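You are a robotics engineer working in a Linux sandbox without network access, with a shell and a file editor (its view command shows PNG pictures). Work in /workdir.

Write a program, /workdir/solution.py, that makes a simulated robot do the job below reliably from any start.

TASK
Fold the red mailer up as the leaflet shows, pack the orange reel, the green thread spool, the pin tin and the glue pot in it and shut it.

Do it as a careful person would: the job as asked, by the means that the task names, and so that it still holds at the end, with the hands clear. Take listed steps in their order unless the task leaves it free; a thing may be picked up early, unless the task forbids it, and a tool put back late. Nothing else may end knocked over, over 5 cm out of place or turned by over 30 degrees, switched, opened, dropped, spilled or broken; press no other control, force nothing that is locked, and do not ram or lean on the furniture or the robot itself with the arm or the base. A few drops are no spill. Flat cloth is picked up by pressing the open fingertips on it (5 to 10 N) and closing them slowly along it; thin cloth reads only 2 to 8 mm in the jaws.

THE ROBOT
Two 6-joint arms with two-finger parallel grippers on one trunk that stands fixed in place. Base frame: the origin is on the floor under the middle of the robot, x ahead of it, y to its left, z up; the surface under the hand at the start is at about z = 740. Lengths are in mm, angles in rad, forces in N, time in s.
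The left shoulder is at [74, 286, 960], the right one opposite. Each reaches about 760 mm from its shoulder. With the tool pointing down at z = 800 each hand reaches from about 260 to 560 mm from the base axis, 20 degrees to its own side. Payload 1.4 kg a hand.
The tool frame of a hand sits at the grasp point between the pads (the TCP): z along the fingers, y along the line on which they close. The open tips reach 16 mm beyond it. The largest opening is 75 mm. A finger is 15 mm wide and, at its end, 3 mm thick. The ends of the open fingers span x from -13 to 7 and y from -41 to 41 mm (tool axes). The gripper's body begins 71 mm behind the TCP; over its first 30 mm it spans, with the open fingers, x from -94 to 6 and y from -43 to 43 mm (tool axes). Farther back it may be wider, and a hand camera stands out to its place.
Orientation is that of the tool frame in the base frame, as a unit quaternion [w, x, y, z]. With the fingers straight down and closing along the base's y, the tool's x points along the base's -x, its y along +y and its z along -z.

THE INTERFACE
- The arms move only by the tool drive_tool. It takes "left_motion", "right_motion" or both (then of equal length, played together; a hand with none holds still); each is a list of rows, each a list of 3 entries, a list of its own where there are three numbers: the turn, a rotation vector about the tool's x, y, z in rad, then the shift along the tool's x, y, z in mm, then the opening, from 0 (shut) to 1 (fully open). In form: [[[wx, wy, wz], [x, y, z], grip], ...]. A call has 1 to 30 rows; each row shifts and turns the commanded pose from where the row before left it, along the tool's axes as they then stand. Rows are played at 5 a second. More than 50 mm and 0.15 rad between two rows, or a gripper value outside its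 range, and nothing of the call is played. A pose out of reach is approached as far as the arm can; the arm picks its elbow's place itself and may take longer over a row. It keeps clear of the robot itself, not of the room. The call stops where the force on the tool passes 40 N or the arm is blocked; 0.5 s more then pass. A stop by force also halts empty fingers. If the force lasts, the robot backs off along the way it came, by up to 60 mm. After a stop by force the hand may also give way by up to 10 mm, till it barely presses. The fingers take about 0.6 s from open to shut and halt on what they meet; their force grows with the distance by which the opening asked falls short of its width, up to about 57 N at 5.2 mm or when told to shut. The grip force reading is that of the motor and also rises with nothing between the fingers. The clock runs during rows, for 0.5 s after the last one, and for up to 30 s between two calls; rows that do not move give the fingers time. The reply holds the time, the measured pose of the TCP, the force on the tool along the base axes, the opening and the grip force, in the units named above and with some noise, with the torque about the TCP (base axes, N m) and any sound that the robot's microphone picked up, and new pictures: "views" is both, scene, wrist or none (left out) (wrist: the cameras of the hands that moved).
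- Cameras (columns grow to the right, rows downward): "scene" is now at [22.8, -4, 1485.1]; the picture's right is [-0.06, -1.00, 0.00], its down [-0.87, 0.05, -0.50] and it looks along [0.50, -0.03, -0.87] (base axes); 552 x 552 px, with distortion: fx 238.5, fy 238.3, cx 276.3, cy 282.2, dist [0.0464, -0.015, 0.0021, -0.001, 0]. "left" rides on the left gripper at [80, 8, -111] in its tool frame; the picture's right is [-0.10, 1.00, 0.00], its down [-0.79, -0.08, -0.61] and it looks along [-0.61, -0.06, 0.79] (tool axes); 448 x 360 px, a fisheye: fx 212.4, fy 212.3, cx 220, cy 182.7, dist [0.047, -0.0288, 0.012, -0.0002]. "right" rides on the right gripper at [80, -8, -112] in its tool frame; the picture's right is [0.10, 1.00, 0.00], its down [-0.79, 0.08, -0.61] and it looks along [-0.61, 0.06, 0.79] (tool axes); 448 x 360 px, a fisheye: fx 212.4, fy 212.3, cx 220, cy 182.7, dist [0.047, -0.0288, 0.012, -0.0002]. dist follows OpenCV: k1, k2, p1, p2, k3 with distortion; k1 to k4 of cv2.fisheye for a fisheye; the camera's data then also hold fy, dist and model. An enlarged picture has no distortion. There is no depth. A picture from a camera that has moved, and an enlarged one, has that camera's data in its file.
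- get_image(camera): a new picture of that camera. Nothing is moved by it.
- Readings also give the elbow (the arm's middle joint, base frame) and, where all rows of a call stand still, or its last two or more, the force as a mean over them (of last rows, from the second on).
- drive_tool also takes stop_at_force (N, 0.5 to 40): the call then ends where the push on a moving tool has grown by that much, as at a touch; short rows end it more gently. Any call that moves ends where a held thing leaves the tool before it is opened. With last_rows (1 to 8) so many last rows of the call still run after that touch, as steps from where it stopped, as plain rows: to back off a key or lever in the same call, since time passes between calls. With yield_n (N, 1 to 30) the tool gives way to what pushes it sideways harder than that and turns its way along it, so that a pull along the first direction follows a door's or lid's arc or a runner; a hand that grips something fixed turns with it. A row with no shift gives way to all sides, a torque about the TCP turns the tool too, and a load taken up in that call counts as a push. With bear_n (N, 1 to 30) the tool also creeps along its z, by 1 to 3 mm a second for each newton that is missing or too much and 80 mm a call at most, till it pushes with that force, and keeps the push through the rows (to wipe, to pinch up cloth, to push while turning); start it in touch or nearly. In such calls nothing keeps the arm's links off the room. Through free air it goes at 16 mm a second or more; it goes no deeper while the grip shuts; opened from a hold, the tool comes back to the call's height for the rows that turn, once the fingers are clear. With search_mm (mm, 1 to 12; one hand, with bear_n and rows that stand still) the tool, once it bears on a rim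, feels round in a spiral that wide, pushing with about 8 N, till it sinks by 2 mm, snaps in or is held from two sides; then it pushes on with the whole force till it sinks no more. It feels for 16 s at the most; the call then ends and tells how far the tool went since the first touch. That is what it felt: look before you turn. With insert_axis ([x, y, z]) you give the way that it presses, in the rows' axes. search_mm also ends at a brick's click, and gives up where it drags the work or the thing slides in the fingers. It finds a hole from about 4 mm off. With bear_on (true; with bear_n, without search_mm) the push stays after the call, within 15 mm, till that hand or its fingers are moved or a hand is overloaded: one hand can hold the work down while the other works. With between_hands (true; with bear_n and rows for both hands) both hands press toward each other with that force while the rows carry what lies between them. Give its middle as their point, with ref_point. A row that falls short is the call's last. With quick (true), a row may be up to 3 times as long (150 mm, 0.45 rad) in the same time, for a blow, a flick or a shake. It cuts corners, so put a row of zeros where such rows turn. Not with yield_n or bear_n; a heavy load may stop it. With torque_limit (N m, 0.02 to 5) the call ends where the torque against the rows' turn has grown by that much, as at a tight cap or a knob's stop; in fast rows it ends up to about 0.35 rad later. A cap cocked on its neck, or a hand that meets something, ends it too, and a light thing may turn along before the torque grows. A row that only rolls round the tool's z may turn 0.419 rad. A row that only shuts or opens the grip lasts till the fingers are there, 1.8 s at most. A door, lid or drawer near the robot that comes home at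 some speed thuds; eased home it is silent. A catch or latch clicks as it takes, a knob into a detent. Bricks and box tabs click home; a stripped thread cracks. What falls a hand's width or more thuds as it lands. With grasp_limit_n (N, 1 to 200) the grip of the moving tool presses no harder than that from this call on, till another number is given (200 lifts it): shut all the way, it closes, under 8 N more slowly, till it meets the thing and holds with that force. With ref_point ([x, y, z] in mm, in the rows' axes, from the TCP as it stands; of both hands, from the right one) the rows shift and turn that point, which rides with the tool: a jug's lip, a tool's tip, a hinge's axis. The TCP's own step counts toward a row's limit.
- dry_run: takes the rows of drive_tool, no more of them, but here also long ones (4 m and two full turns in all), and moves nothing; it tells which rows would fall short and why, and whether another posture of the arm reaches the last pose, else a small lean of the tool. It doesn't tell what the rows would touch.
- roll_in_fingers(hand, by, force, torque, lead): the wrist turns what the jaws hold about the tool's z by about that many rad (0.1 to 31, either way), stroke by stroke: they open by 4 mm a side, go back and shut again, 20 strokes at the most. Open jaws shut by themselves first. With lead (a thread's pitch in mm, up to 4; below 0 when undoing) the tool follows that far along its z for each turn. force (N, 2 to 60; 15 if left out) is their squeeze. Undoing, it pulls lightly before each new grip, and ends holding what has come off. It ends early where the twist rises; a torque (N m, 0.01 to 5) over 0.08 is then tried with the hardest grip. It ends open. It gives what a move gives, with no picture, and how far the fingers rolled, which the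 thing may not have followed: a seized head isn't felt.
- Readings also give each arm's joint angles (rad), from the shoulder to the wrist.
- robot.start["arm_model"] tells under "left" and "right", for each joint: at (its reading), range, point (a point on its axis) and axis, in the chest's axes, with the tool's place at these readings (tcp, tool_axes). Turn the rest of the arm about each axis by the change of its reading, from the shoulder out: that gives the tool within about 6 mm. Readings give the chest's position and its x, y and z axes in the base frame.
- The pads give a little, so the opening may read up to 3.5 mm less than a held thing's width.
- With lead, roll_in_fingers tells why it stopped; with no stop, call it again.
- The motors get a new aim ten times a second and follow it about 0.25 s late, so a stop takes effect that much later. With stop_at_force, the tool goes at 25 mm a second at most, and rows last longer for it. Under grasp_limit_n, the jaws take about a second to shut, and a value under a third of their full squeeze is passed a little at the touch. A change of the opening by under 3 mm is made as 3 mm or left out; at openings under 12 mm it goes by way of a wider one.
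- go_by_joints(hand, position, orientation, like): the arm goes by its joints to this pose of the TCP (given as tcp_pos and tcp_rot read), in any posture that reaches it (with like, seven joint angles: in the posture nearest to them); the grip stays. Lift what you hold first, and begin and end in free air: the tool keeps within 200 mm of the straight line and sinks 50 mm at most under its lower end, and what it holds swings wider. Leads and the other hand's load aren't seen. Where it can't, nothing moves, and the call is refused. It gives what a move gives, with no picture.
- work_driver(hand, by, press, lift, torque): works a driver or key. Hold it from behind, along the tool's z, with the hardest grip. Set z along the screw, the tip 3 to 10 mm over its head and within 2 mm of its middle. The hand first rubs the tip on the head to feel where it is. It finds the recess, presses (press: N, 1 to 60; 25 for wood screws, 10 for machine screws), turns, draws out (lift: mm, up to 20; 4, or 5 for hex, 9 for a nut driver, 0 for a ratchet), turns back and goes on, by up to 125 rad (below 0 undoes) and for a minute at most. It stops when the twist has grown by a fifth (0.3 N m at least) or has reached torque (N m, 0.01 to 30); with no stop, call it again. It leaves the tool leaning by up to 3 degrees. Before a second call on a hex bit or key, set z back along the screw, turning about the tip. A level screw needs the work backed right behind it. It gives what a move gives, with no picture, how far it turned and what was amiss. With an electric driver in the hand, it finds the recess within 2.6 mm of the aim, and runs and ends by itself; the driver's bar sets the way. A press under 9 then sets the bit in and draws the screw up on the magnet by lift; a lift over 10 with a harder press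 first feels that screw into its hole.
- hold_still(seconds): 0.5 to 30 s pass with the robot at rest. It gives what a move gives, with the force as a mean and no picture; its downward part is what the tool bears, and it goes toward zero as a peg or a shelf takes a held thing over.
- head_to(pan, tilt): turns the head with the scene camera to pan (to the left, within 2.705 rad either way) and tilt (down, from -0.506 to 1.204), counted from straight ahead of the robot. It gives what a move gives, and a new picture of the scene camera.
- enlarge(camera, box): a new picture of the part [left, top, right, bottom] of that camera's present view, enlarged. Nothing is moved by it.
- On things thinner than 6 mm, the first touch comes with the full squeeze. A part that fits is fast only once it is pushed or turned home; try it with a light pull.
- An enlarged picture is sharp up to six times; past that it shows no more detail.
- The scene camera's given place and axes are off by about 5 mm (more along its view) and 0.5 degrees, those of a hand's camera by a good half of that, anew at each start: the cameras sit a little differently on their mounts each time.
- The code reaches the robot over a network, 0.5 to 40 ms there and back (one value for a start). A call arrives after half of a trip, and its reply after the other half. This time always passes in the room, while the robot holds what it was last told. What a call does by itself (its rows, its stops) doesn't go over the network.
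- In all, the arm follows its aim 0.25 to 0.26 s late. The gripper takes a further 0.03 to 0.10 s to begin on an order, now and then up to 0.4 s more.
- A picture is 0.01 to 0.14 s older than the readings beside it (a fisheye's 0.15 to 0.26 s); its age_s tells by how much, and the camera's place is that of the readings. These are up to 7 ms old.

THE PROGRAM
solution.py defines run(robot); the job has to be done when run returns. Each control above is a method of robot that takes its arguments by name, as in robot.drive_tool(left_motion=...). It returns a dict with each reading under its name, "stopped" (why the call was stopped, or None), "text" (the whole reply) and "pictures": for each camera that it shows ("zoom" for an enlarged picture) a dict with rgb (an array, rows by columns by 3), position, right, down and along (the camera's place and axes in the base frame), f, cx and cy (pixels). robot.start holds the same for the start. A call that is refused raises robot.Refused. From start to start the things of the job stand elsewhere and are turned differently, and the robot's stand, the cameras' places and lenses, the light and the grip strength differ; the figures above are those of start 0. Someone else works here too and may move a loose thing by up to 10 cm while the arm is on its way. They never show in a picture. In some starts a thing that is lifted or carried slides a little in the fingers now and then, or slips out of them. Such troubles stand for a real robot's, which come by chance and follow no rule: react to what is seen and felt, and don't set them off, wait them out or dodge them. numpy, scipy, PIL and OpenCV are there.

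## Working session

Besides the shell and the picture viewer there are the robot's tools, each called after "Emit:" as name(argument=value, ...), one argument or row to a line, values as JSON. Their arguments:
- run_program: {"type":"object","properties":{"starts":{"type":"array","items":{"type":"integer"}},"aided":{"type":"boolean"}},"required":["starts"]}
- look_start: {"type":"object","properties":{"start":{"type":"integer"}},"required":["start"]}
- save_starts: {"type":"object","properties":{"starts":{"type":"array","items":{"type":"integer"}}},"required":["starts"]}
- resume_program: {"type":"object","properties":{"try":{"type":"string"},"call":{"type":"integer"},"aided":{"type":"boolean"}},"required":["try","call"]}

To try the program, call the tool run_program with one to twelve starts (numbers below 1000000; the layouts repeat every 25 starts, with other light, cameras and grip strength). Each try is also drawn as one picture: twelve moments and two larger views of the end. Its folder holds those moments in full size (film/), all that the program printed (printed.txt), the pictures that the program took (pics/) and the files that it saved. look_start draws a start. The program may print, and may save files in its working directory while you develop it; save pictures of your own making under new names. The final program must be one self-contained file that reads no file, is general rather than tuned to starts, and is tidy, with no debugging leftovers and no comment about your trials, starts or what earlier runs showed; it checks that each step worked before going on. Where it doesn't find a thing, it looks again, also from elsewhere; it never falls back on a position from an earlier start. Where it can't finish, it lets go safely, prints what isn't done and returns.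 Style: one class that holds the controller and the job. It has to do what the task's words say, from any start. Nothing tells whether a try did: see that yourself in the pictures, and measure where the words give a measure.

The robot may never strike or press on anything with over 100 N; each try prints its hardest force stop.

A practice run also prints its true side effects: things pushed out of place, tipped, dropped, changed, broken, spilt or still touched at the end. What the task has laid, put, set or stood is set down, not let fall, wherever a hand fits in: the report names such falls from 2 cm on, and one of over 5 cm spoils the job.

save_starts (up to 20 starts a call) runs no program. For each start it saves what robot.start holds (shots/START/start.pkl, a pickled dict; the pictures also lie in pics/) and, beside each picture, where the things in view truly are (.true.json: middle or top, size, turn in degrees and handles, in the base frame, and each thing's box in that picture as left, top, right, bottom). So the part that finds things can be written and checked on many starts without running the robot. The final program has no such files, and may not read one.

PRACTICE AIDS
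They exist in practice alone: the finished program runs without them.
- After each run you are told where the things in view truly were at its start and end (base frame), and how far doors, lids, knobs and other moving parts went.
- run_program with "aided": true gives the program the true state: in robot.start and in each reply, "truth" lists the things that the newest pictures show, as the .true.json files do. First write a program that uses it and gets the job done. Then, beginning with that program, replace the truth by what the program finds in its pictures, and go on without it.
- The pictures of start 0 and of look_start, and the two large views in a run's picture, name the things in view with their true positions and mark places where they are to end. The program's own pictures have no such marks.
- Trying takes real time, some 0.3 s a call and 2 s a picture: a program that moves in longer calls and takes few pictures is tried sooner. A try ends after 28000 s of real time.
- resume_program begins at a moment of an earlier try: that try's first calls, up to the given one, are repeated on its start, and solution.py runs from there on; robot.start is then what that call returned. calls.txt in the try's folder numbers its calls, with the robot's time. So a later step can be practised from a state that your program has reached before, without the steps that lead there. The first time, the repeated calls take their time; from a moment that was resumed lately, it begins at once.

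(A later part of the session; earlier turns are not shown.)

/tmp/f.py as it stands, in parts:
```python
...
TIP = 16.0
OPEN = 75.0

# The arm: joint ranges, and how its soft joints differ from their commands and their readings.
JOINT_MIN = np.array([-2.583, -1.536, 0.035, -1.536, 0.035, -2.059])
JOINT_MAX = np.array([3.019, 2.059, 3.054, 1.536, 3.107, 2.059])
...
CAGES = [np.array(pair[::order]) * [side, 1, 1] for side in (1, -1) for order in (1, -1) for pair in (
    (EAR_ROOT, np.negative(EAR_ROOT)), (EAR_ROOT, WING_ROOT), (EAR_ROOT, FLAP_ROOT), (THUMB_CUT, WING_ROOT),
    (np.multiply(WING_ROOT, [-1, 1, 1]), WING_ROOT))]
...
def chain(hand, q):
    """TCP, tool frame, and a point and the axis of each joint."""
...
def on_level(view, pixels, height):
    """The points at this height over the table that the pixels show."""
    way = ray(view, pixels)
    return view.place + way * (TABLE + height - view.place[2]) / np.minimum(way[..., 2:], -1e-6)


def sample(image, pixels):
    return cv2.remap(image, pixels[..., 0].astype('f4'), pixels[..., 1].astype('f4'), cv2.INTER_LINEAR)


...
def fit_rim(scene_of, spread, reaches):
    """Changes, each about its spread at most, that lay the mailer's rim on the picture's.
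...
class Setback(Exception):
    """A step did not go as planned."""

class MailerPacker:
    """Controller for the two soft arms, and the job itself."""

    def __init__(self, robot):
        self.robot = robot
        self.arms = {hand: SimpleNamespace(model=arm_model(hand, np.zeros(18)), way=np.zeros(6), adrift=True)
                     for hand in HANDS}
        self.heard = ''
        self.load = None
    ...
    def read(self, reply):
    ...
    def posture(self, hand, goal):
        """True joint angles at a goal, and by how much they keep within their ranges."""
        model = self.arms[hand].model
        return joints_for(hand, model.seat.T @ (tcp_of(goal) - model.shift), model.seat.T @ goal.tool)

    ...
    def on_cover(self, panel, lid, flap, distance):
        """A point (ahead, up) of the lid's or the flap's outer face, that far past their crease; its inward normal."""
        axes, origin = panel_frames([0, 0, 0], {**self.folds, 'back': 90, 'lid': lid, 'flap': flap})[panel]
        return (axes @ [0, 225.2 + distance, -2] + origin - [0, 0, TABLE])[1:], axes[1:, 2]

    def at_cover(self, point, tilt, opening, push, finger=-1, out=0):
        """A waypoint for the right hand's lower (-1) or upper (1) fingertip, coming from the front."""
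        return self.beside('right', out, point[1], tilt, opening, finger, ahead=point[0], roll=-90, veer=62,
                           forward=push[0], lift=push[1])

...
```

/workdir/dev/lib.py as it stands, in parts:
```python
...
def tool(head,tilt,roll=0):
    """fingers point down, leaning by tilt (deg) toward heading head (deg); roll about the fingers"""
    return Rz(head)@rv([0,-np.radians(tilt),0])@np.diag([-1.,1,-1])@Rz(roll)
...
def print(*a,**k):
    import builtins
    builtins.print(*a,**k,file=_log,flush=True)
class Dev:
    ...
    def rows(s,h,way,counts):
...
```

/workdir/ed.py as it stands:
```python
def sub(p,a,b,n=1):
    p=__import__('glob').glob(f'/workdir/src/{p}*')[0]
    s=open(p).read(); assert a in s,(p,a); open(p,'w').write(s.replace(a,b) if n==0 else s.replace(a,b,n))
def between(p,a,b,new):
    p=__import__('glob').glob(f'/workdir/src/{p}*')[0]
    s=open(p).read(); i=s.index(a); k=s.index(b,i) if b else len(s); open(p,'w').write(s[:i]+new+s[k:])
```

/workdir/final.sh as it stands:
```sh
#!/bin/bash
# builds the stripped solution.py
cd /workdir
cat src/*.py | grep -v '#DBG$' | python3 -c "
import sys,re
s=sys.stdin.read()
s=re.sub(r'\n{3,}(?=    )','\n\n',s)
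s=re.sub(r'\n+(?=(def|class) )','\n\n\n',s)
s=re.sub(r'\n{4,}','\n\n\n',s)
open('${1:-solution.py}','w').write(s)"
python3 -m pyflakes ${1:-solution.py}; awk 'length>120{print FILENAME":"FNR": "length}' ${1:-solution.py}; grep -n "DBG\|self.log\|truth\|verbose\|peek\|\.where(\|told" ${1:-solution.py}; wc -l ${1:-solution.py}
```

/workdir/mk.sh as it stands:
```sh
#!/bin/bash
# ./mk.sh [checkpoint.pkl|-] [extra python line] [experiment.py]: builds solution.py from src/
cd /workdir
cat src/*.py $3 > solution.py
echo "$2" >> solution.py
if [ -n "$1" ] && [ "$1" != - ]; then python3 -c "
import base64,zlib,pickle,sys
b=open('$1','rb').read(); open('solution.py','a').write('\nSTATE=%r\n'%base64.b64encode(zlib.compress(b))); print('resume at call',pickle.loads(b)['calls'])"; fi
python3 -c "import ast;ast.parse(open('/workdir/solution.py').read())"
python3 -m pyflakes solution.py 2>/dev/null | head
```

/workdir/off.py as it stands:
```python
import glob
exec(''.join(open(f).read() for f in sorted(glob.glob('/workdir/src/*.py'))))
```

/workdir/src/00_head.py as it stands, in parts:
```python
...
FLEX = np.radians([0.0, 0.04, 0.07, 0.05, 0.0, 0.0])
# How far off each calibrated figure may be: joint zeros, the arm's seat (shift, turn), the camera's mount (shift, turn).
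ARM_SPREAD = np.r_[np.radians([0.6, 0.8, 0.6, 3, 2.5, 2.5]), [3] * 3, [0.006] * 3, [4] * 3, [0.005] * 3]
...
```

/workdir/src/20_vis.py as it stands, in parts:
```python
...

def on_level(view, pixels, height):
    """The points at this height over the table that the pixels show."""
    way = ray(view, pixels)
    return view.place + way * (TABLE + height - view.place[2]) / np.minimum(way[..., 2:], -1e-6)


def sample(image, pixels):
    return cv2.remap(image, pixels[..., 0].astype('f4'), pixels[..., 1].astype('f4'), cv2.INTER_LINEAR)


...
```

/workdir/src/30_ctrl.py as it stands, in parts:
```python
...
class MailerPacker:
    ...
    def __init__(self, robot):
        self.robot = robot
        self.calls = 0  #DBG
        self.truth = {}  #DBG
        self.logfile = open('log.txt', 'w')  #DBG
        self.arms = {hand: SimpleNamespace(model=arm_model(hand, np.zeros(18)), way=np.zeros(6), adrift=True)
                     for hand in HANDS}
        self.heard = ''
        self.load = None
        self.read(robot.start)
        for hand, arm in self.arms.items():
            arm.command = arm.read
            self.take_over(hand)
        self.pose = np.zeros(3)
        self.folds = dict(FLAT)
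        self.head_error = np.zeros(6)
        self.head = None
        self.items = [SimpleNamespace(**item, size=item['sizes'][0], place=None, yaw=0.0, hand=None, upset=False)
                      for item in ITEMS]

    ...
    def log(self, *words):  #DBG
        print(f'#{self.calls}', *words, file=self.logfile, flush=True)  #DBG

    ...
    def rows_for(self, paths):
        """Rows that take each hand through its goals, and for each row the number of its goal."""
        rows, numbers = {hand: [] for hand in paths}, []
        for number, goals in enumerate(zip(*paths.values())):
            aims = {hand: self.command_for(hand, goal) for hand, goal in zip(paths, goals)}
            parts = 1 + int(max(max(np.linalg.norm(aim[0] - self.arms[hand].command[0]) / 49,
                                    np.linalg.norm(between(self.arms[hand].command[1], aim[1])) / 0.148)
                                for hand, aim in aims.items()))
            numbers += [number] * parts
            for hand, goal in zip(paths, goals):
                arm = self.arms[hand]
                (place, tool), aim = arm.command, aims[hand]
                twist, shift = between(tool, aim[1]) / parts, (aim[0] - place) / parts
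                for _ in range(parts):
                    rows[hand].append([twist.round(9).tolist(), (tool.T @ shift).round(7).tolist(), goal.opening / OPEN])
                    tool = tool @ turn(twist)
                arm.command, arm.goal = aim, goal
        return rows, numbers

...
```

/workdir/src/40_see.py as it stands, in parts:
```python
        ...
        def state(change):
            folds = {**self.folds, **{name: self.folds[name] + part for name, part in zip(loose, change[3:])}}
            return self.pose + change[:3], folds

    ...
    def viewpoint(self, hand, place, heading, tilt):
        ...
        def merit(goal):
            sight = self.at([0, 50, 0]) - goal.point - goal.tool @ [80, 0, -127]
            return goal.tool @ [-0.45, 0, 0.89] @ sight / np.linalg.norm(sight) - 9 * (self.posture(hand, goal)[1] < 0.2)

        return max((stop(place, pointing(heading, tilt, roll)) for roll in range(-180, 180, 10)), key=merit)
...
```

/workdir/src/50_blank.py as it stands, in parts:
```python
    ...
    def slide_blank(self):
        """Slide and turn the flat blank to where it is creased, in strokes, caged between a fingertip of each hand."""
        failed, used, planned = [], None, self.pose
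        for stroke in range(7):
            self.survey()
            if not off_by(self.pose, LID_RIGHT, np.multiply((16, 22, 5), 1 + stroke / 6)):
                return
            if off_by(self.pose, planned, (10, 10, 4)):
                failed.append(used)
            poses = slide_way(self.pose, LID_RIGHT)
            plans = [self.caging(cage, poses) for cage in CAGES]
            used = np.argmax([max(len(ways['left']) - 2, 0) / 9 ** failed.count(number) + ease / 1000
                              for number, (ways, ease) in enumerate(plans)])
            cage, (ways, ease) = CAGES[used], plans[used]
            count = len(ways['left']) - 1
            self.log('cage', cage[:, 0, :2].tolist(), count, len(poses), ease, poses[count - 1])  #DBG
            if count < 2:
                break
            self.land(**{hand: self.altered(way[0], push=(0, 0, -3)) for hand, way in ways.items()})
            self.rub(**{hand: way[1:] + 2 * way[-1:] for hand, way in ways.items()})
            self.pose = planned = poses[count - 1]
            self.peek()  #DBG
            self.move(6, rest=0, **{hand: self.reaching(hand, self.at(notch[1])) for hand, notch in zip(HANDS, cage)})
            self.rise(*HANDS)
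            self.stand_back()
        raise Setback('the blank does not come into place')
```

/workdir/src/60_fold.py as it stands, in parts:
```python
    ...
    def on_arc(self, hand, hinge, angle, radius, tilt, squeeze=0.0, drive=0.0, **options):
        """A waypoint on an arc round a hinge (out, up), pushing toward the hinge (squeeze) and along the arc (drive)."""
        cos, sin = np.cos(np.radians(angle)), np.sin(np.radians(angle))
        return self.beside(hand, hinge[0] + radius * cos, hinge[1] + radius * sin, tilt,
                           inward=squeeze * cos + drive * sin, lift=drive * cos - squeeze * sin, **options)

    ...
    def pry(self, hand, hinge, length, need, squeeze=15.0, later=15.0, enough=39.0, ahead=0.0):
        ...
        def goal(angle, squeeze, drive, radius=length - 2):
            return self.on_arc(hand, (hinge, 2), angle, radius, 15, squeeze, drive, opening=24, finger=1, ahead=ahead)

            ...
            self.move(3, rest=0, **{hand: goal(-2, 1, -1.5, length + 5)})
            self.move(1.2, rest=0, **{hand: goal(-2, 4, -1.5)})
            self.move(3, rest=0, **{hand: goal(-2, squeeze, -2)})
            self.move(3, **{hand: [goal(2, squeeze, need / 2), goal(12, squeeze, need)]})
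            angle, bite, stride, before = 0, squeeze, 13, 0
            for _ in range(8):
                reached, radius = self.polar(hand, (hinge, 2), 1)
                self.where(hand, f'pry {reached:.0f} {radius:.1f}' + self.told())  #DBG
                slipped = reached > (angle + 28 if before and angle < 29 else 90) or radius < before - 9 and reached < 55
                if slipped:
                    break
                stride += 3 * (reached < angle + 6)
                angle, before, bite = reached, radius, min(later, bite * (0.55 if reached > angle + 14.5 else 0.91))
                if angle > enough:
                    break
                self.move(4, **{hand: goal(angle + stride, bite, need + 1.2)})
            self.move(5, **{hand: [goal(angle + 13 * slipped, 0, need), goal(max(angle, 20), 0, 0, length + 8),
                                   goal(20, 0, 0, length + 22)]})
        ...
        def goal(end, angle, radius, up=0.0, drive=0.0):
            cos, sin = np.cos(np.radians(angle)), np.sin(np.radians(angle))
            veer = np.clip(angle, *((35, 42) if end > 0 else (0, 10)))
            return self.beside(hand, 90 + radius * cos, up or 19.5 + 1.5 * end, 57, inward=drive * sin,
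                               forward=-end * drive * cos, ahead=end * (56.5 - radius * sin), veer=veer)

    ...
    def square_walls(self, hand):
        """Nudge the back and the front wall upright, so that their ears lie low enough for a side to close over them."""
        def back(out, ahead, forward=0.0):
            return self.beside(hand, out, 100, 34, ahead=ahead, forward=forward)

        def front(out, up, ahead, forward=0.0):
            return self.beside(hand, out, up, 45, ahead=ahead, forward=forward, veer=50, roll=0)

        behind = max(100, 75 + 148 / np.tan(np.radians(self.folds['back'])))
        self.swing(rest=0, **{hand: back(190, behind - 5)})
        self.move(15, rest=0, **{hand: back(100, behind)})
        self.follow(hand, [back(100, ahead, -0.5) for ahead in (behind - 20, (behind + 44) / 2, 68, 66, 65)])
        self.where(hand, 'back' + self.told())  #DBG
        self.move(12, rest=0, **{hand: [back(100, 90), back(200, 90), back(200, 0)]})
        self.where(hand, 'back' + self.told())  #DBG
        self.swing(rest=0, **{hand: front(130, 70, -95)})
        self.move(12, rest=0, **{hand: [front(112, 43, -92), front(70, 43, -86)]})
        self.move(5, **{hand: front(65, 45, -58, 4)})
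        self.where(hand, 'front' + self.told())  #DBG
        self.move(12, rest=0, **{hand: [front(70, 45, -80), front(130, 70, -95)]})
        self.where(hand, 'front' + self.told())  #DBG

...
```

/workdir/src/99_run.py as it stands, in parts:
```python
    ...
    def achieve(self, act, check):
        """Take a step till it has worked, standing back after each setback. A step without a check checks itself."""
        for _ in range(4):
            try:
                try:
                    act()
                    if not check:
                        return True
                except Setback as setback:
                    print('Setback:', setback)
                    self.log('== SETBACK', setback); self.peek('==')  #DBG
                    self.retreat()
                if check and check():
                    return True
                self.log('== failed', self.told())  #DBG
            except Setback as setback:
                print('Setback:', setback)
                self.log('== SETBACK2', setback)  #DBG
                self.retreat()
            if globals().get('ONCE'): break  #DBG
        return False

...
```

```bash
cd /workdir && cat src/70_items.py src/80_shut.py
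```

```text
    # ---------------------------------------------------------------- finding, picking up and setting aside the items

    def map_table(self):
        """Note where the table has room to set a thing down, and where its near edge is."""
        view = self.overview()
        grid = table_grid((480, 0), (400, 750), 5)
        top = laid_on(grid, view, view.table | silhouette(view, self.pose, self.folds))
        top = cv2.morphologyEx(top, cv2.MORPH_CLOSE, cv2.getStructuringElement(cv2.MORPH_ELLIPSE, (19, 19)))
        self.room = grid[5 * cv2.distanceTransform(top, cv2.DIST_L2, 5) > 50]
        self.table_edge = np.median(self.room[:, 0][np.unique(self.room[:, 1], return_index=True)[1]]) - 50
        self.log('table edge', self.table_edge, 'y', self.room[:, 1].min(), self.room[:, 1].max())  #DBG

    def spot(self, item, view, middle, half, least=0.5):
        """Note an item's place if the view shows it in this area."""
        score, place, yaw, size = max(((*spot_item(view, item, size, middle, half, max(half) / 200 + 0.4), size)
                                       for size in item.sizes[:None if item.upset else 1]), key=itemgetter(0))
        t = self.truth.get(item.name)  #DBG
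        self.log('spot', item.name, round(score, 2), place if t is None or place is None else (place[:2], 'err', (place - t['centre'])[:2], (yaw - t['yaw'] + 90) % 180 - 90 if item.size[0] > item.size[1] else ''))  #DBG
        if score > least:
            item.place, item.yaw, item.size = place, yaw, size
            item.hand = item.hand or ('left' if place[1] > self.pose[1] else 'right')
        return score > least

    def search_table(self, item, least):
        """Look for an item from the head: where it last was, then all over the table."""
        side = SIDE[item.hand] if item.hand else 1
        areas = [((500, y * side), (320, 240)) for y in (330, -330, 0, 620, -620)]
        return any(self.spot(item, self.close_up(table_grid(middle, half, 20).reshape(-1, 3), 5), middle, half, least)
                   for middle, half in ([] if item.place is None else [(item.place[:2], (130, 130))]) + areas)

    def find_item(self, item):
        """Find an item; if it does not show, look again with the hands elsewhere, and be less strict."""
        if self.search_table(item, 0.5):
            return
        self.swing(**{hand: self.altered(self.parked(hand), (-190, 60 * SIDE[hand], 40)) for hand in HANDS})
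        found = self.search_table(item, 0.5) or self.search_table(item, 0.3)
        self.stand_back()
        if not found:
            raise Setback(f'the {item.name} is not to be seen')

    @staticmethod
    def at_item(place, grip, opening=OPEN, up=0.0):
        """The waypoint of a grip on an item that stands at this place."""
        return stop(spin(grip.heading) @ [grip.past, 0, 0] + [*place[:2], TABLE + 8 + up],
                    pointing(grip.heading, grip.tilt), opening)

    def ease_of(self, item, place, grip):
        """How well a grip at a place suits the arm and keeps clear of the other things; below 0 it won't do."""
        goal = self.at_item(place, grip)
        margin = min(self.posture(item.hand, pose)[1] for pose in (goal, self.drawn_back(goal, 60)))
        parts = goal.point + np.array([[0, 42, -5], [0, -42, -5], [86, 0, -135]]) @ goal.tool.T
        things = [(other.place, other.size[0] / 2, other.size[2]) for other in self.items
                  if other is not item and other.place is not None]
        things.append((self.at([0, 0, 0]), 105, 0.7 * self.folds['front']))
        gaps = [np.hypot(np.maximum(np.linalg.norm((parts - centre)[:, :2], axis=1) - radius, 0),
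                         np.maximum(parts[:, 2] - TABLE - height, 0)) - [6, 6, 24] for centre, radius, height in things]
        return min(100 * margin - 4, np.min(gaps[:-1] if self.folds['front'] < 45 else gaps, initial=25))

    def grips_on(self, item, packing):
        """The grips on an item that will do, best first. To be packed it needs a given one."""
        oblong = item.size[0] > item.size[1]
        turns = range(90, 450, 180 if packing else 90) if oblong else range(0, 360, 15)
        outward = np.degrees(np.arctan2(item.place[1] - 300 * SIDE[item.hand], item.place[0] - 60))
        grips = [SimpleNamespace(heading=wrap(item.yaw + turned), turned=turned, tilt=tilt,
                                 past=item.past if packing else 4, width=item.size[turned % 180 != 90])
                 for turned in turns for tilt in ([item.tilt] if packing else (5, 15, 24, 30, 35, 40, 44))]
        for grip in grips:
            grip.ease = self.ease_of(item, item.place, grip)
        return sorted((grip for grip in grips if grip.ease > 0),
                      key=lambda grip: abs(grip.tilt - 28) / 4 + abs(wrap(grip.heading - outward)) / 12 - grip.ease)

    def draw_in(self, item):
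        """Hook shut fingertips over the far edge of an item that is out of reach of a grip, and drag it nearer."""
        hand, side = item.hand, SIDE[item.hand]
        heading = np.degrees(np.arctan2(item.place[1] - 300 * side, item.place[0] - 60))
        outward, round_one = spin(heading)[:, 0], item.size[0] == item.size[1]
        half = 0.5 / np.abs(spin(heading if round_one else item.yaw).T @ outward / item.size).max()
        hook = stop(item.place + (half + 8) * outward + [0, 0, item.size[2] / 2],
                    pointing(heading + 15 * side, 63, -90 * side), 0, (0, 0, -3))
        self.swing(rest=0, **{hand: self.drawn_back(self.altered(hook, (0, 0, 20)), 70)})
        self.follow(hand, [self.altered(hook, (0, 0, up)) for up in (25, 12, 6)])
        self.move(3, **{hand: hook})
        self.move(4, **{hand: [self.altered(hook, -by * outward, push=hook.push - 2 * outward) for by in (12, 110)]})
        self.where(hand, 'drag')  #DBG
        self.move(5, rest=0, **{hand: self.altered(hook, [0, 0, 25] - 107 * outward)})

    def pick(self, item, grip):
        """Close in on an item, check from the hand that it is still there, and take it."""
        hand = item.hand
        self.swing(rest=0, **{hand: self.drawn_back(self.at_item(item.place, grip, up=50), 60)})
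        self.move(rest=2, **{hand: self.drawn_back(self.at_item(item.place, grip), 35)})
        score, place, _ = spot_item(self.hand_view(hand), item, item.size, item.place[:2], (70, 70), 1)
        self.log('hand sees', round(score, 2), place is not None and spin(grip.heading).T @ (place - item.place))  #DBG
        if score < 0.4 or np.linalg.norm(place - item.place) > 26:
            raise Setback(f'the {item.name} is no longer where it was')
        offset = spin(grip.heading).T @ (place - item.place)
        item.place = place - spin(grip.heading) @ np.clip(offset, (-5, -5, 0), (grip.tilt / 4, 5, 0))
        self.follow(hand, [self.at_item(item.place, grip, up=up) for up in (26, 10, 0)], 8)
        self.where(hand, 'pick')  #DBG
        self.grip(hand, 0)
        self.log('width', self.arms[hand].width, self.reply[hand + '_gripper_force'])  #DBG
        if abs(self.arms[hand].width - grip.width + 1) > 7:
            raise Setback(f'the grip missed the {item.name}')
        self.load = SimpleNamespace(item=item, hand=hand, grip=grip, place=item.place)
        self.move(10, rest=0, **{hand: self.at_item(item.place, grip, 0, 36)})

    def still_holds(self):
        """Whether the load is still between the jaws. If it is lost, it may have landed on edge."""
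        item = self.load.item
        if self.arms[self.load.hand].width < min(item.size) - 6:
            self.load, item.upset = None, len(item.sizes) > 1
        return bool(self.load)

    def let_go(self, by=8):
        """Open the jaws round what they have set down, once it is sure that they still hold it."""
        item, hand = self.load.item, self.load.hand
        self.where(hand, 'set ' + str(self.truth.get(item.name, {}).get('centre')))  #DBG
        if not self.still_holds():
            raise Setback(f'the {item.name} has slipped out of the fingers')
        self.load = None
        self.grip(hand, min(self.arms[hand].width + by + 2, OPEN))

    def put_down(self, place, grip):
        """Set the held item down on the table."""
        item, hand = self.load.item, self.load.hand
        self.move(25, rest=0, **{hand: self.at_item(place, grip, 0, 36)})
        self.move(6, **{hand: self.at_item(place, grip, 0)})
        item.place = np.r_[place[:2], TABLE + item.size[2] / 2]
        self.let_go(30)

    def put_back(self):
        """Take the held item back to where it was picked up, unless it is lost."""
        hand = self.load.hand
        if not self.still_holds():
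            return
        if abs(self.fingertip(hand)[1] - self.pose[1]) < 150 and self.folds['front'] > 45:
            lifted = self.altered(self.arms[hand].goal, (-20, 0, TABLE + 95 - self.fingertip(hand)[2]), opening=0)
            self.move(12, rest=0, **{hand: [lifted, self.aside(hand, lifted)]})
        self.put_down(self.load.place, self.load.grip)

    def parking(self, item, grip, edge, tilt):
        """A free place beyond the lane's edge for an item, and how to hold it there to leave it ready for packing."""
        spots = self.room[(SIDE[item.hand] * (self.room[:, 1] - edge) > 0) & (self.room[:, 0] > 380)]
        for other in self.items:
            if other is not item:
                spots = spots[np.linalg.norm((spots - other.place)[:, :2], axis=1) > 105]
        oblong = item.size[0] > item.size[1]

        def merit(down):
            askew = abs(wrap(2 * (down.heading - grip.turned + 90))) / 8 if oblong else abs(down.heading) / 40
            return min(self.ease_of(item, place, down), 12) - askew

        for place in sorted(spots, key=lambda spot: np.hypot(spot[0] - 410, 2 * (spot[1] - edge)))[:1200:20]:
            down = max((SimpleNamespace(**{**vars(grip), 'heading': heading, 'tilt': tilt})
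                        for heading in range(-120, 121, 10)), key=merit)
            if self.ease_of(item, place, down) > 4:
                return place, down
        raise Setback(f'there is no room for the {item.name}')

    def set_aside(self, item, lane):
        """Get an item out of the lane (least and most y) in which the mailer is folded, ready to be packed.

        One that may stand on edge is set down at a slant, from which it lies down flat.
        """
        hand, side = item.hand, SIDE[item.hand]
        edge = lane[side > 0] + side * item.size[0] / 2
        for _ in range(6):
            self.find_item(item)
            clear = side * (item.place[1] - edge) > -12 and not item.upset
            if clear and any(grip.ease > 8 for grip in self.grips_on(item, True)):
                return
            grips = self.grips_on(item, False)
            tipping = [grip for grip in grips if item.upset and grip.turned % 180 == 90 and grip.tilt >= 30]
            if grips:
                grip = (tipping or grips)[0]
                place, down = self.parking(item, grip, edge, grip.tilt - 36 * bool(tipping))
                self.log('aside', item.name, vars(grip), place, down.heading, down.tilt, item.size)  #DBG
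                self.pick(item, grip)
                self.put_down(place, down)
                item.upset &= not tipping
            else:
                self.draw_in(item)
            self.rise(hand, by=60)
            self.stand_back(hand)
        raise Setback(f'the {item.name} cannot be set aside')

    def clear_lane(self):
        """Move the items out of the way of the blank on its way to where it is creased, and of the hands that fold it."""
        self.map_table()
        swept = np.vstack([face for pose in slide_way(self.pose, LID_RIGHT) for face in corners(pose, FLAT)])
        lane = min(-380, swept[:, 1].min() - 30), max(330, swept[:, 1].max() + 30)
        self.log('lane', lane)  #DBG
        for item in self.items:
            self.find_item(item)
        for item in sorted(self.items, key=lambda item: -abs(item.place[1])):
            self.set_aside(item, lane)

    # ---------------------------------------------------------------- packing

    def in_box(self, item, out, ahead, up=0.0, opening=0.0):
        return self.beside(item.hand, out, CARD + 8 + up, item.tilt, opening, ahead=ahead, roll=0, veer=90)

    def gate(self, item, out, opening=0.0):
        """Waypoints from beside the box to over its front wall, in front of the wings."""
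        return [self.in_box(item, 190, -40, 36, opening), self.in_box(item, 160, -40, 78, opening),
                self.in_box(item, out, -40, 78, opening)]

    def lower_in(self, item, out, ahead, up=0.0, opening=0.0):
        """Waypoints from over the front wall down into the box."""
        return [self.in_box(item, out, max(ahead - 34, item.past + item.size[1] / 2 - 47), 66, opening),
                self.in_box(item, out, ahead, up, opening)]

    def leave_box(self, item, out, ahead):
        hand, opening = item.hand, self.arms[item.hand].goal.opening
        self.move(12, rest=0, **{hand: self.lower_in(item, out, ahead, 0, opening)[0]})
        self.move(rest=0, **{hand: self.gate(item, out, opening)[:0:-1]})
        self.stand_back(hand)

    def inside(self, item):
        """Where an item is (out, ahead) from the box's middle."""
        ahead, left, _ = spin((self.pose[2] + 45) % 90 - 45).T @ (item.place - self.at([0, 0, 0]))
        return SIDE[item.hand] * left, ahead

    def set_in(self, item):
        """Take an item from the table and set it down in the box."""
        hand, (out, ahead) = item.hand, np.add(item.entry, [0, item.past])
        grip = self.grips_on(item, True)[0]
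        self.log('pack', item.name, vars(grip))  #DBG
        self.pick(item, grip)
        self.move(25, **{hand: self.gate(item, out)[0]})
        self.make_sure()
        self.move(20, rest=0, **{hand: self.gate(item, out)[1:]})
        self.move(8, rest=0, **{hand: self.lower_in(item, out, ahead, 5)})
        self.where(hand, 'entry' + self.told())  #DBG
        out, ahead = np.add(item.spot, [0, item.past])
        self.move(5, **{hand: [self.in_box(item, out, ahead, 5), self.in_box(item, out, ahead, -1)]})
        self.peek()  #DBG
        item.place = self.in_box(item, *item.spot).point
        self.let_go()
        self.leave_box(item, out, ahead)

    def stroke_for(self, item):
        """From and to how far out a fingertip must go to stow an item; None if it need not, or finds no room."""
        out, reach = self.inside(item)[0], item.size[0] / 2 + 0.2 * item.size[2]
        way = np.sign(item.stowed - out)
        start, end = out - way * (reach + 9), item.stowed - way * reach
        if abs(item.stowed - out) > 7 and abs(start) < 70:
            return start, end

    def shove(self, item, start, end):
        """Push an item sideways over the box's floor."""
        hand, way, ahead = item.hand, np.sign(end - start), np.clip(self.inside(item)[1], -16, 24) + 5
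        self.swing(rest=0, **{hand: self.gate(item, start)[1]})
        self.move(rest=0, **{hand: self.gate(item, start)[2]})
        self.move(10, rest=0, **{hand: self.lower_in(item, start, ahead)})
        self.follow(hand, [self.in_box(item, out, ahead) for out in np.linspace(start, end, 3)], 4)
        self.where(hand, 'shoved' + self.told()); self.peek()  #DBG
        self.move(6, rest=0, **{hand: self.in_box(item, end - 6 * way, ahead)})
        self.leave_box(item, end - 6 * way, ahead)

    def pack(self, item):
        """Get an item to its place in the box."""
        for _ in range(5):
            self.carry()
            if not self.spot(item, self.view, self.pose[:2], (60, 95), 0.2):
                self.set_aside(item, (-200, 200))
                self.set_in(item)
            elif self.stroke_for(item):
                self.shove(item, *self.stroke_for(item))
            else:
                return
        raise Setback(f'the {item.name} does not come to its place in the box')

    # ---------------------------------------------------------------- shutting

    def on_cover(self, panel, lid, flap, distance):
        """A point (ahead, up) of the lid's or the flap's outer face, that far past their crease; its inward normal."""
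        axes, origin = panel_frames([0, 0, 0], {**self.folds, 'back': 90, 'lid': lid, 'flap': flap})[panel]
        return (axes @ [0, 225.2 + distance, -2] + origin - [0, 0, TABLE])[1:], axes[1:, 2]

    def at_cover(self, point, tilt, opening, push, finger=-1, out=0):
        """A waypoint for the right hand's lower (-1) or upper (1) fingertip, coming from the front."""
        return self.beside('right', out, point[1], tilt, opening, finger, ahead=point[0], roll=-90, veer=62,
                           forward=push[0], lift=push[1])

    def backstop(self, out=0, ahead=64, force=0.0):
        """A waypoint for the left hand behind the back wall."""
        return self.beside('left', out, 40, 55 - out / 12, ahead=ahead, veer=out / 7 - 5, forward=-force)

    def tuck_flap(self):
        """Fold the flap and swing the lid down with one fingertip, till the flap is in behind the front wall."""
        def on_edge(lid, flap, press=0.0, off=0.0):
            tilt = 80 - max(lid, ajar)
            cos, sin = np.cos(np.radians(tilt + 3)), np.sin(np.radians(tilt + 3))
            point = self.on_cover('flap', max(lid, ajar), flap, 52.8)[0] + [13 * sin - off * cos, 13 * cos + off * sin - 1.6]
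            return self.at_cover(point, tilt, 62, [press * cos, -press * sin])

        def on_face(lid, flap, opening=62, drive=0.0):
            point, normal = self.on_cover('flap', max(lid, ajar), flap, 37)
            return self.at_cover(point, 81 - 1.04 * max(lid, ajar), opening,
                                 (3.8 + drive / 3) * normal + drive * normal[::-1] * [1, -1])

        def astride(lid, flap):
            (lower, inward), (upper, down) = self.on_cover('flap', lid, flap, 37), self.on_cover('lid', lid, flap, -22)
            level, rise = (upper - lower) * [1.13, 1]
            return self.at_cover(lower, np.degrees(np.arctan2(rise, level)), np.hypot(level, rise),
                                 4.6 * inward + 2.6 * down)

        self.swing(rest=0, left=self.backstop(150, 80))
        self.move(rest=0, left=self.backstop(0, 73))
        self.follow('left', [self.backstop(0, ahead) for ahead in (69, 66, 64)])
        self.where('left', 'stop' + self.told())  #DBG
        ajar, flap = min(self.folds['lid'] + self.folds['back'] - 90, 46), self.folds['flap']
        self.swing(rest=0, right=self.aside('right', on_edge(ajar, flap, off=40)))
        self.move(rest=0, right=on_edge(ajar, flap, off=40))
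        self.follow('right', [on_edge(ajar, flap, off=14), on_edge(ajar, flap, off=8)])
        self.move(4, right=[on_edge(ajar, flap + 2, 2)] + [on_edge(lid, fold, 3.5) for lid, fold in
                                                           ((0, 42), (1, 58), (3, 76)) if fold > flap + 5])
        self.where('right', 'edge' + self.told())  #DBG
        lead, shift = np.zeros(3), np.zeros(3)
        for goal in ([on_face(lid, 82) for lid in (10, 22, 34)]
                     + [on_face(43, 86), on_face(44, 100, 56, 0.8), on_face(44, 114, 47, 1.6)]
                     + [astride(51, 115), astride(58, 114), astride(64, 112), astride(71, 108)]):
            force = max(0, goal.push[0] - 1.2)
            self.move(5, right=self.altered(goal, lead + shift, push=goal.push), left=self.backstop(force=force))
            shift = np.maximum(self.fingertip('left') - self.backstop().point, 0) * [1, 0, 0]
            lead = np.clip(lead + 0.5 * (goal.point + shift - self.fingertip('right', goal.finger)), -12, 12)
            self.where('right', f'{goal.opening:.0f}' + self.told())  #DBG
        self.peek()  #DBG
        if np.linalg.norm(goal.point + shift - self.fingertip('right', goal.finger)) > 15:
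            self.move(5, right=[astride(58, 114), astride(51, 115), on_face(44, 100, 56), on_face(40, 70)])
            raise Setback('the lid does not go down')

    def press_lid(self):
        """Swing the lower finger clear of the front wall and press the lid home under the upper one."""
        def on_lid(lid, press):
            point, normal = self.on_cover('lid', lid, 90, -22)
            return self.at_cover(point, 36, 64, press * normal, 1, -12)

        self.move(4, right=on_lid(72, 3), left=self.altered(self.arms['left'].goal, (4, 0, 0)))
        self.where('right', self.told())  #DBG
        self.move(3, right=[on_lid(80, 3.5), on_lid(88, 4), on_lid(90, 9)])
        self.where('right', self.told())  #DBG
        self.move(4, rest=0, right=[on_lid(90, 0), self.altered(on_lid(90, 0), (-5, 0, 25))])
        self.move(15, rest=0, right=self.altered(on_lid(90, 0), (-10, -200, 90)),
                  left=[self.backstop(0, 73), self.backstop(170, 74)])
        self.stand_back()

    def shut(self):
        """Shut the lid, with its wings inside the side walls and its flap inside the front wall."""
        if self.folds['lid'] < 20:
            self.carry()
            self.survey({'lid': 10, 'flap': 20})
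        self.tuck_flap()
        self.press_lid()
        self.folds.update(lid=90, flap=90)

    def is_shut(self):
        """Look from above and from the side how far the lid and its flap are folded."""
        self.survey({'lid': 50})
        if self.folds['lid'] > 55:
            pose = self.pose
            self.swing(rest=2, right=self.beside('right', 160, 95, 45, OPEN, ahead=45, veer=0))
            self.fit_mailer(self.hand_view('right'), {'lid': 50, 'flap': 45})
            self.pose = pose
            self.stand_back('right')
        return self.folds['lid'] > 84
```

```bash
cd /workdir && cat > /tmp/e.py <<'EOF'
exec(open('/workdir/ed.py').read())
import glob,re
sub('00',"# How far off each calibrated figure may be: joint zeros, the arm's seat (shift, turn), the camera's mount (shift, turn).",
 "# How far off each calibrated figure may be: joint zeros, then shift and turn of the arm's seat and the camera's mount.")
sub('30',"""                    rows[hand].append([twist.round(9).tolist(), (tool.T @ shift).round(7).tolist(), goal.opening / OPEN])
""","""                    rows[hand].append([twist.round(9).tolist(), (tool.T @ shift).round(7).tolist(),
                                       goal.opening / OPEN])
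""")
sub('40',"""            return goal.tool @ [-0.45, 0, 0.89] @ sight / np.linalg.norm(sight) - 9 * (self.posture(hand, goal)[1] < 0.2)
""","""            strained = self.posture(hand, goal)[1] < 0.2
            return goal.tool @ [-0.45, 0, 0.89] @ sight / np.linalg.norm(sight) - 9 * strained
""")
sub('60',"pushing toward the hinge (squeeze) and along the arc (drive).","pushing toward it (squeeze) and along the arc (drive).")
sub('60',"""                slipped = reached > (angle + 28 if before and angle < 29 else 90) or radius < before - 9 and reached < 55
""","""                jumped = reached > (angle + 28 if before and angle < 29 else 90)
                slipped = jumped or radius < before - 9 and reached < 55
""")
sub('60',"so that their ears lie low enough for a side to close over them.","so that their ears lie low enough for a side to close on them.")
sub('70',"Move the items out of the way of the blank on its way to where it is creased, and of the hands that fold it.","Move the items out of the way of the blank as it is slid into place, and of the hands that fold it.")
sub('80',"""            point = self.on_cover('flap', max(lid, ajar), flap, 52.8)[0] + [13 * sin - off * cos, 13 * cos + off * sin - 1.6]
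            return self.at_cover(point, tilt, 62, [press * cos, -press * sin])
""","""            edge = self.on_cover('flap', max(lid, ajar), flap, 52.8)[0]
            return self.at_cover(edge + [13 * sin - off * cos, 13 * cos + off * sin - 1.6], tilt, 62,
                                 [press * cos, -press * sin])
""")
between('20',"def on_level(","def sample(","")
EOF
cat ed.py; grep -n "on_level" src/*.py *.py | grep -v solution | head; grep -n "Setback" src/*.py | grep -v "raise Setback" 
```

```text
def sub(p,a,b,n=1):
    p=__import__('glob').glob(f'/workdir/src/{p}*')[0]
    s=open(p).read(); assert a in s,(p,a); open(p,'w').write(s.replace(a,b) if n==0 else s.replace(a,b,n))
def between(p,a,b,new):
    p=__import__('glob').glob(f'/workdir/src/{p}*')[0]
    s=open(p).read(); i=s.index(a); k=s.index(b,i) if b else len(s); open(p,'w').write(s[:i]+new+s[k:])
src/20_vis.py:49:def on_level(view, pixels, height):
src/30_ctrl.py:2:class Setback(Exception):
src/50_blank.py:58:            except Setback:
src/99_run.py:12:                except Setback as setback:
src/99_run.py:13:                    print('Setback:', setback)
src/99_run.py:19:            except Setback as setback:
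src/99_run.py:20:                print('Setback:', setback)
```

```bash
cd /workdir && cp -r src /tmp/src_backup_ctx15 && cat >> /tmp/e.py <<'EOF'
between('30',"class Setback(","class MailerPacker","")
for p in glob.glob('/workdir/src/*.py'):
    s=open(p).read().replace('raise Setback','raise RuntimeError').replace('except Setback','except SETBACKS'); open(p,'w').write(s)
sub('00',"OPEN = 75.0\n","""OPEN = 75.0
# A step that goes amiss raises a RuntimeError; the other errors come of pictures that make no sense.
SETBACKS = RuntimeError, ValueError, IndexError, ArithmeticError, cv2.error
""")
sub('99',"self.log('== SETBACK', setback)","self.log('== SETBACK', setback if type(setback) is RuntimeError else __import__('traceback').format_exc())")
sub('99',"self.log('== SETBACK2', setback)","self.log('== SETBACK2', setback if type(setback) is RuntimeError else __import__('traceback').format_exc())")
EOF
python3 /tmp/e.py; ./final.sh /tmp/f.py 2>&1 | grep -v pyflakes; awk 'length>120 {print FNR": "$0}' /tmp/f.py
cat > names.py <<'EOF'
import ast,sys,builtins,symtable,re
src=open(sys.argv[1]).read(); t=ast.parse(src)
top=symtable.symtable(src,'f','exec'); defined={s.get_name() for s in top.get_symbols() if s.is_assigned() or s.is_imported()}
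used=set()
def walk(tab):
    for s in tab.get_symbols():
        if s.is_referenced() and (s.is_global() or tab is top):
            used.add(s.get_name())
            if s.get_name() not in defined and not hasattr(builtins,s.get_name()): print('undefined',s.get_name(),tab.get_name())
        if tab is not top and tab.get_type()=='function' and s.is_local() and not s.is_referenced() and s.get_name()!='_' and not any(s.get_name() in c.get_identifiers() for c in tab.get_children()): print('unused local',s.get_name(),tab.get_name())
    for c in tab.get_children(): walk(c)
walk(top); print('unused globals',defined-used)
cls=[n for n in t.body if isinstance(n,ast.ClassDef)]; print([c.name for c in cls])
meths={m.name for m in cls[0].body if isinstance(m,ast.FunctionDef)}
attrs=[n for n in ast.walk(t) if isinstance(n,ast.Attribute) and isinstance(n.value,ast.Name) and n.value.id=='self']
ld={a.attr for a in attrs if isinstance(a.ctx,ast.Load)}; st={a.attr for a in attrs if isinstance(a.ctx,ast.Store)}
print('unused methods',meths-ld,'unknown attrs',ld-st-meths,'unread attrs',st-ld)
init={a.attr for a in ast.walk(cls[0].body[1]) if isinstance(a,ast.Attribute) and isinstance(a.ctx,ast.Store)}; print('not in init',st-init)
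EOF
python3 names.py /tmp/f.py; grep -n "def read" -A14 /tmp/f.py; tail -50 /tmp/f.py
```

```text
574:        arm.way = np.where(moved, np.sign(q - arm.turning_point), arm.way)
575:        arm.turning_point = np.where(moved, q, arm.turning_point)
1741 /tmp/f.py
unused local hand side_folds
unused local way card_outline
unused local distance card_outline
unused local z card_outline
unused local heights corners
unused local pose fold_angle
unused local folds fold_angle
unused local name fold_angle
unused local lines fold_angle
unused local agrees fold_angle
unused local .0 genexpr
unused local yaw shape_of
unused local centre spot_item
unused local margin command_for
unused local .0 genexpr
unused local number play
unused local index move
unused local leg move
unused local .0 genexpr
unused local .0 genexpr
unused local .0 genexpr
unused local self parked
unused local middle find_mailer
unused local share fit_mailer
unused local .0 genexpr
unused local view choose
unused local .0 genexpr
unused local .0 genexpr
unused local .0 genexpr
unused local over land
unused local by rise
unused local seats caging
unused local pose caging
unused local .0 genexpr
unused local ease slide_blank
unused local .0 genexpr
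unused local .0 genexpr
unused local hand ears_are_in
unused local .0 genexpr
unused local .0 genexpr
unused local .0 genexpr
unused local side search_table
unused local .0 genexpr
unused local parts ease_of
unused local .0 genexpr
unused local .0 genexpr
unused local .0 genexpr
unused local .0 genexpr
unused local what steps
unused local act steps
unused local check steps
unused local .0 genexpr
unused globals {'run', 'WING_ROOT', 'EAR_ROOT', 'FLAP_ROOT', 'THUMB_CUT'}
['MailerPacker']
unused methods {'run', '__init__'} unknown attrs set() unread attrs {'reply'}
not in init {'room', 'table_edge', 'view', 'reply'}
524:    def read(self, reply):
525-        self.reply = reply
526-        for hand, arm in self.arms.items():
527-            if hand + '_tcp_pos' in reply:
528-                w, x, y, z = reply[hand + '_tcp_rot']
529-                arm.read = np.array(reply[hand + '_tcp_pos']), Rotation.from_quat([x, y, z, w]).as_matrix()
530-                arm.q = np.delete(reply[hand + '_joint angles'], 2)
531-                arm.force = np.array(reply[hand + '_contact_force'])
532-                arm.width = reply[hand + '_opening']
533-        return reply
534-
535-    def call(self, name, **arguments):
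536-        try:
537-            return self.read(getattr(self.robot, name)(**arguments))
538-        except self.robot.Refused as refusal:
            self.swing(rest=2, right=self.beside('right', 160, 95, 45, OPEN, ahead=45, veer=0))
            self.fit_mailer(self.hand_view('right'), {'lid': 50, 'flap': 45})
            self.pose = pose
            self.stand_back('right')
        return self.folds['lid'] > 84

    # ---------------------------------------------------------------- the job

    def achieve(self, act, check):
        """Take a step till it has worked, standing back after each setback. A step without a check checks itself."""
        for _ in range(4):
            try:
                try:
                    act()
                    if not check:
                        return True
                except SETBACKS as setback:
                    print('Setback:', setback)
                    self.retreat()
                if check and check():
                    return True
            except SETBACKS as setback:
                print('Setback:', setback)
                self.retreat()
        return False

    def steps(self):
        """The steps of the job: what each does, how, and how it is checked."""
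        steps = [('finding the mailer', self.calibrate, None),
                 ('making room for it', self.clear_lane, None),
                 ('creasing the tuck flap', self.lift_flap, self.flap_is_up),
                 ('raising the front and back walls', self.raise_walls, self.walls_are_up)]
        for what, act, check in (('turning in the {} ears', self.turn_ears, self.ears_are_in),
                                 ('rolling the {} side', self.roll_side, self.side_is_fast),
                                 ('folding the {} wing', self.turn_wing, self.wing_is_in)):
            steps += [(what.format(hand), partial(act, hand), partial(check, hand)) for hand in HANDS[::-1]]
        steps += [(f'packing the {item.name}', partial(self.pack, item), None) for item in self.items]
        return steps + [('shutting the lid', self.shut, self.is_shut)]

    def run(self):
        steps = self.steps()
        for index, (_, act, check) in enumerate(steps):
            if not self.achieve(act, check):
                print('Not done:', ', '.join(step[0] for step in steps[index:]))
                return
        print('The mailer is folded, packed and shut.')


def run(robot):
    MailerPacker(robot).run()
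```

```bash
cd /workdir && grep -n "count, share\|asked\|\.force\|self.reply" src/*.py | cut -c1-170
```

```text
src/30_ctrl.py:31:        self.reply = reply
src/30_ctrl.py:37:                arm.force = np.array(reply[hand + '_contact_force'])
src/30_ctrl.py:92:        arm.asked = np.clip(q, JOINT_MIN + 0.01, JOINT_MAX - 0.01)
src/30_ctrl.py:93:        return chain(hand, arm.asked)[:2]
src/40_see.py:35:        change, count, share = fit_rim(lambda trial: (nudged(self.view, trial), self.pose, FLAT),
src/40_see.py:60:        fine, count, share = fit_rim(lambda change: (view, *state(rough + change)), ranges / 5, (10, 6, 4, 3))
src/40_see.py:104:        return '' if not m else f"| true {m['centre'][:2]} {m['yaw']} t{m['tilt']} " + ' '.join(f"{''.join(w[0] + ('' if w[0] not in 'fl' else w[1]) for
src/40_see.py:139:        change, count, share = max(fits, key=lambda fit: fit[1] * fit[2])
src/50_blank.py:64:        self.log(tag, hand[0], B @ (p - self.at([0, 0, 0])), 'e', B @ (p - a.goal.point), 'F', B @ a.force, 'w', a.width, *(['dq', np.round(1000 * (a.q
src/60_fold.py:297:            self.where(hand, f'pinch {self.reply[hand + "_gripper_force"]} ' + self.told())  #DBG
src/60_fold.py:301:            self.where(hand, f'pinch {self.reply[hand + "_gripper_force"]} ' + self.told())  #DBG
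src/60_fold.py:305:                self.where(hand, f'pinch {self.reply[hand + "_gripper_force"]} ' + self.told())  #DBG
src/70_items.py:102:        self.log('width', self.arms[hand].width, self.reply[hand + '_gripper_force'])  #DBG
```

```bash
cd /workdir && cat > /tmp/e.py <<'EOF'
exec(open('/workdir/ed.py').read())
sub('30',"        self.reply = reply\n","        self.reply = reply  #DBG\n")
sub('30',"reply[hand + '_contact_force'])\n","reply[hand + '_contact_force'])  #DBG\n")
sub('30',"""        arm.asked = np.clip(q, JOINT_MIN + 0.01, JOINT_MAX - 0.01)
        return chain(hand, arm.asked)[:2]""","""        arm.asked = np.clip(q, JOINT_MIN + 0.01, JOINT_MAX - 0.01)  #DBG
        return chain(hand, np.clip(q, JOINT_MIN + 0.01, JOINT_MAX - 0.01))[:2]""")
sub('40',"""        fine, count, share = fit_rim(lambda change: (view, *state(rough + change)), ranges / 5, (10, 6, 4, 3))
""","""        fine = fit_rim(lambda change: (view, *state(rough + change)), ranges / 5, (10, 6, 4, 3))[0]
        count = share = 0  #DBG
""")
sub('50',"cage, (ways, ease) = CAGES[used], plans[used]","cage, ways = CAGES[used], plans[used][0]")
sub('30',"        self.head = None\n","        self.head = self.view = self.room = self.table_edge = None\n")
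EOF
python3 /tmp/e.py; grep -n "ease" src/50_blank.py | cut -c1-200; sed -n 85,125p src/40_see.py | cut -c1-260
```

```text
95:        """The hands' waypoints before and in a cage's notches, for as many poses as suit the arms, and their ease."""
96:        ways, ease = {hand: [] for hand in HANDS}, 1.0
104:            ease = min(ease, margin, (goals[0].point[1] - goals[1].point[1]) / 1000)
107:        return ways, ease
110:        """Slide and turn the flat blank to where it is creased, in strokes, caged between a fingertip of each hand."""
120:            used = np.argmax([max(len(ways['left']) - 2, 0) / 9 ** failed.count(number) + ease / 1000
121:                              for number, (ways, ease) in enumerate(plans)])
124:            self.log('cage', cage[:, 0, :2].tolist(), count, len(poses), ease, poses[count - 1])  #DBG
        best = np.argmax([agreement(view, 1)(self.pose, folds) for folds in states])
        self.log('choose', best, [int(agreement(view, 1)(self.pose, folds)) for folds in states], self.told())  #DBG
        self.folds = states[best]
        return best

    def gauge(self, name, least, most):
        """Measure one fold in the last view of the mailer; tells whether its cut edge showed."""
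        self.folds[name], pale = fold_angle(self.view, self.pose, self.folds, name, np.arange(least, most, 1.5))
        self.log('gauge', name, self.folds[name], round(pale, 2))  #DBG
        return pale > 0.2

    def make_sure(self, tolerance=(9, 9, 4)):
        """Make sure that the mailer still lies where the hands are heading for."""
        before = self.pose
        self.survey()
        if off_by(self.pose, before, tolerance):
            raise RuntimeError('the mailer has moved')

    def told(self, names=()):  #DBG
        m = self.truth.get('red mailer')  #DBG
        return '' if not m else f"| true {m['centre'][:2]} {m['yaw']} t{m['tilt']} " + ' '.join(f"{''.join(w[0] + ('' if w[0] not in 'fl' else w[1]) for w in t['name'].split()[2:])}={t['now']:.0f}" for t in self.reply.get('truth') or [] if 'now' in t and abs(t

    # ---------------------------------------------------------------- calibrating

    def viewpoint(self, hand, place, heading, tilt):
        """A goal at this place and lean, rolled so that the hand's camera sees the blank."""
        def merit(goal):
            sight = self.at([0, 50, 0]) - goal.point - goal.tool @ [80, 0, -127]
            strained = self.posture(hand, goal)[1] < 0.2
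            return goal.tool @ [-0.45, 0, 0.89] @ sight / np.linalg.norm(sight) - 9 * strained

        return max((stop(place, pointing(heading, tilt, roll)) for roll in range(-180, 180, 10)), key=merit)

    def hand_view(self, hand, picture=None):
        """A picture from a hand, with its camera where it truly is."""
        arm = self.arms[hand]
        view = on_hand(camera(picture or self.call('get_image', camera=hand)['pictures'][hand]), arm.read, arm.model)
        tcp, tool = self.true_pose(hand)
        return colours(placed(view, tcp + tool @ view.place, tool @ view.axes))

    def sight_fingertips(self, hand):
```

```bash
cd /workdir && sed -i "s/count, len(poses), ease, poses/count, len(poses), plans[used][1], poses/" src/50_blank.py && ./mk.sh && python3 names.py solution.py | grep -v "unused local"
```

```text
undefined STATE restore
unused globals {'FLAP_ROOT', 'run', 'json', 'EAR_ROOT', 'WING_ROOT', 'THUMB_CUT'}
['MailerPacker']
unused methods {'__init__', 'run', 'restore'} unknown attrs set() unread attrs {'verbose'}
not in init {'worst', 'verbose', 'reply', 'stage', 'figures'}
```

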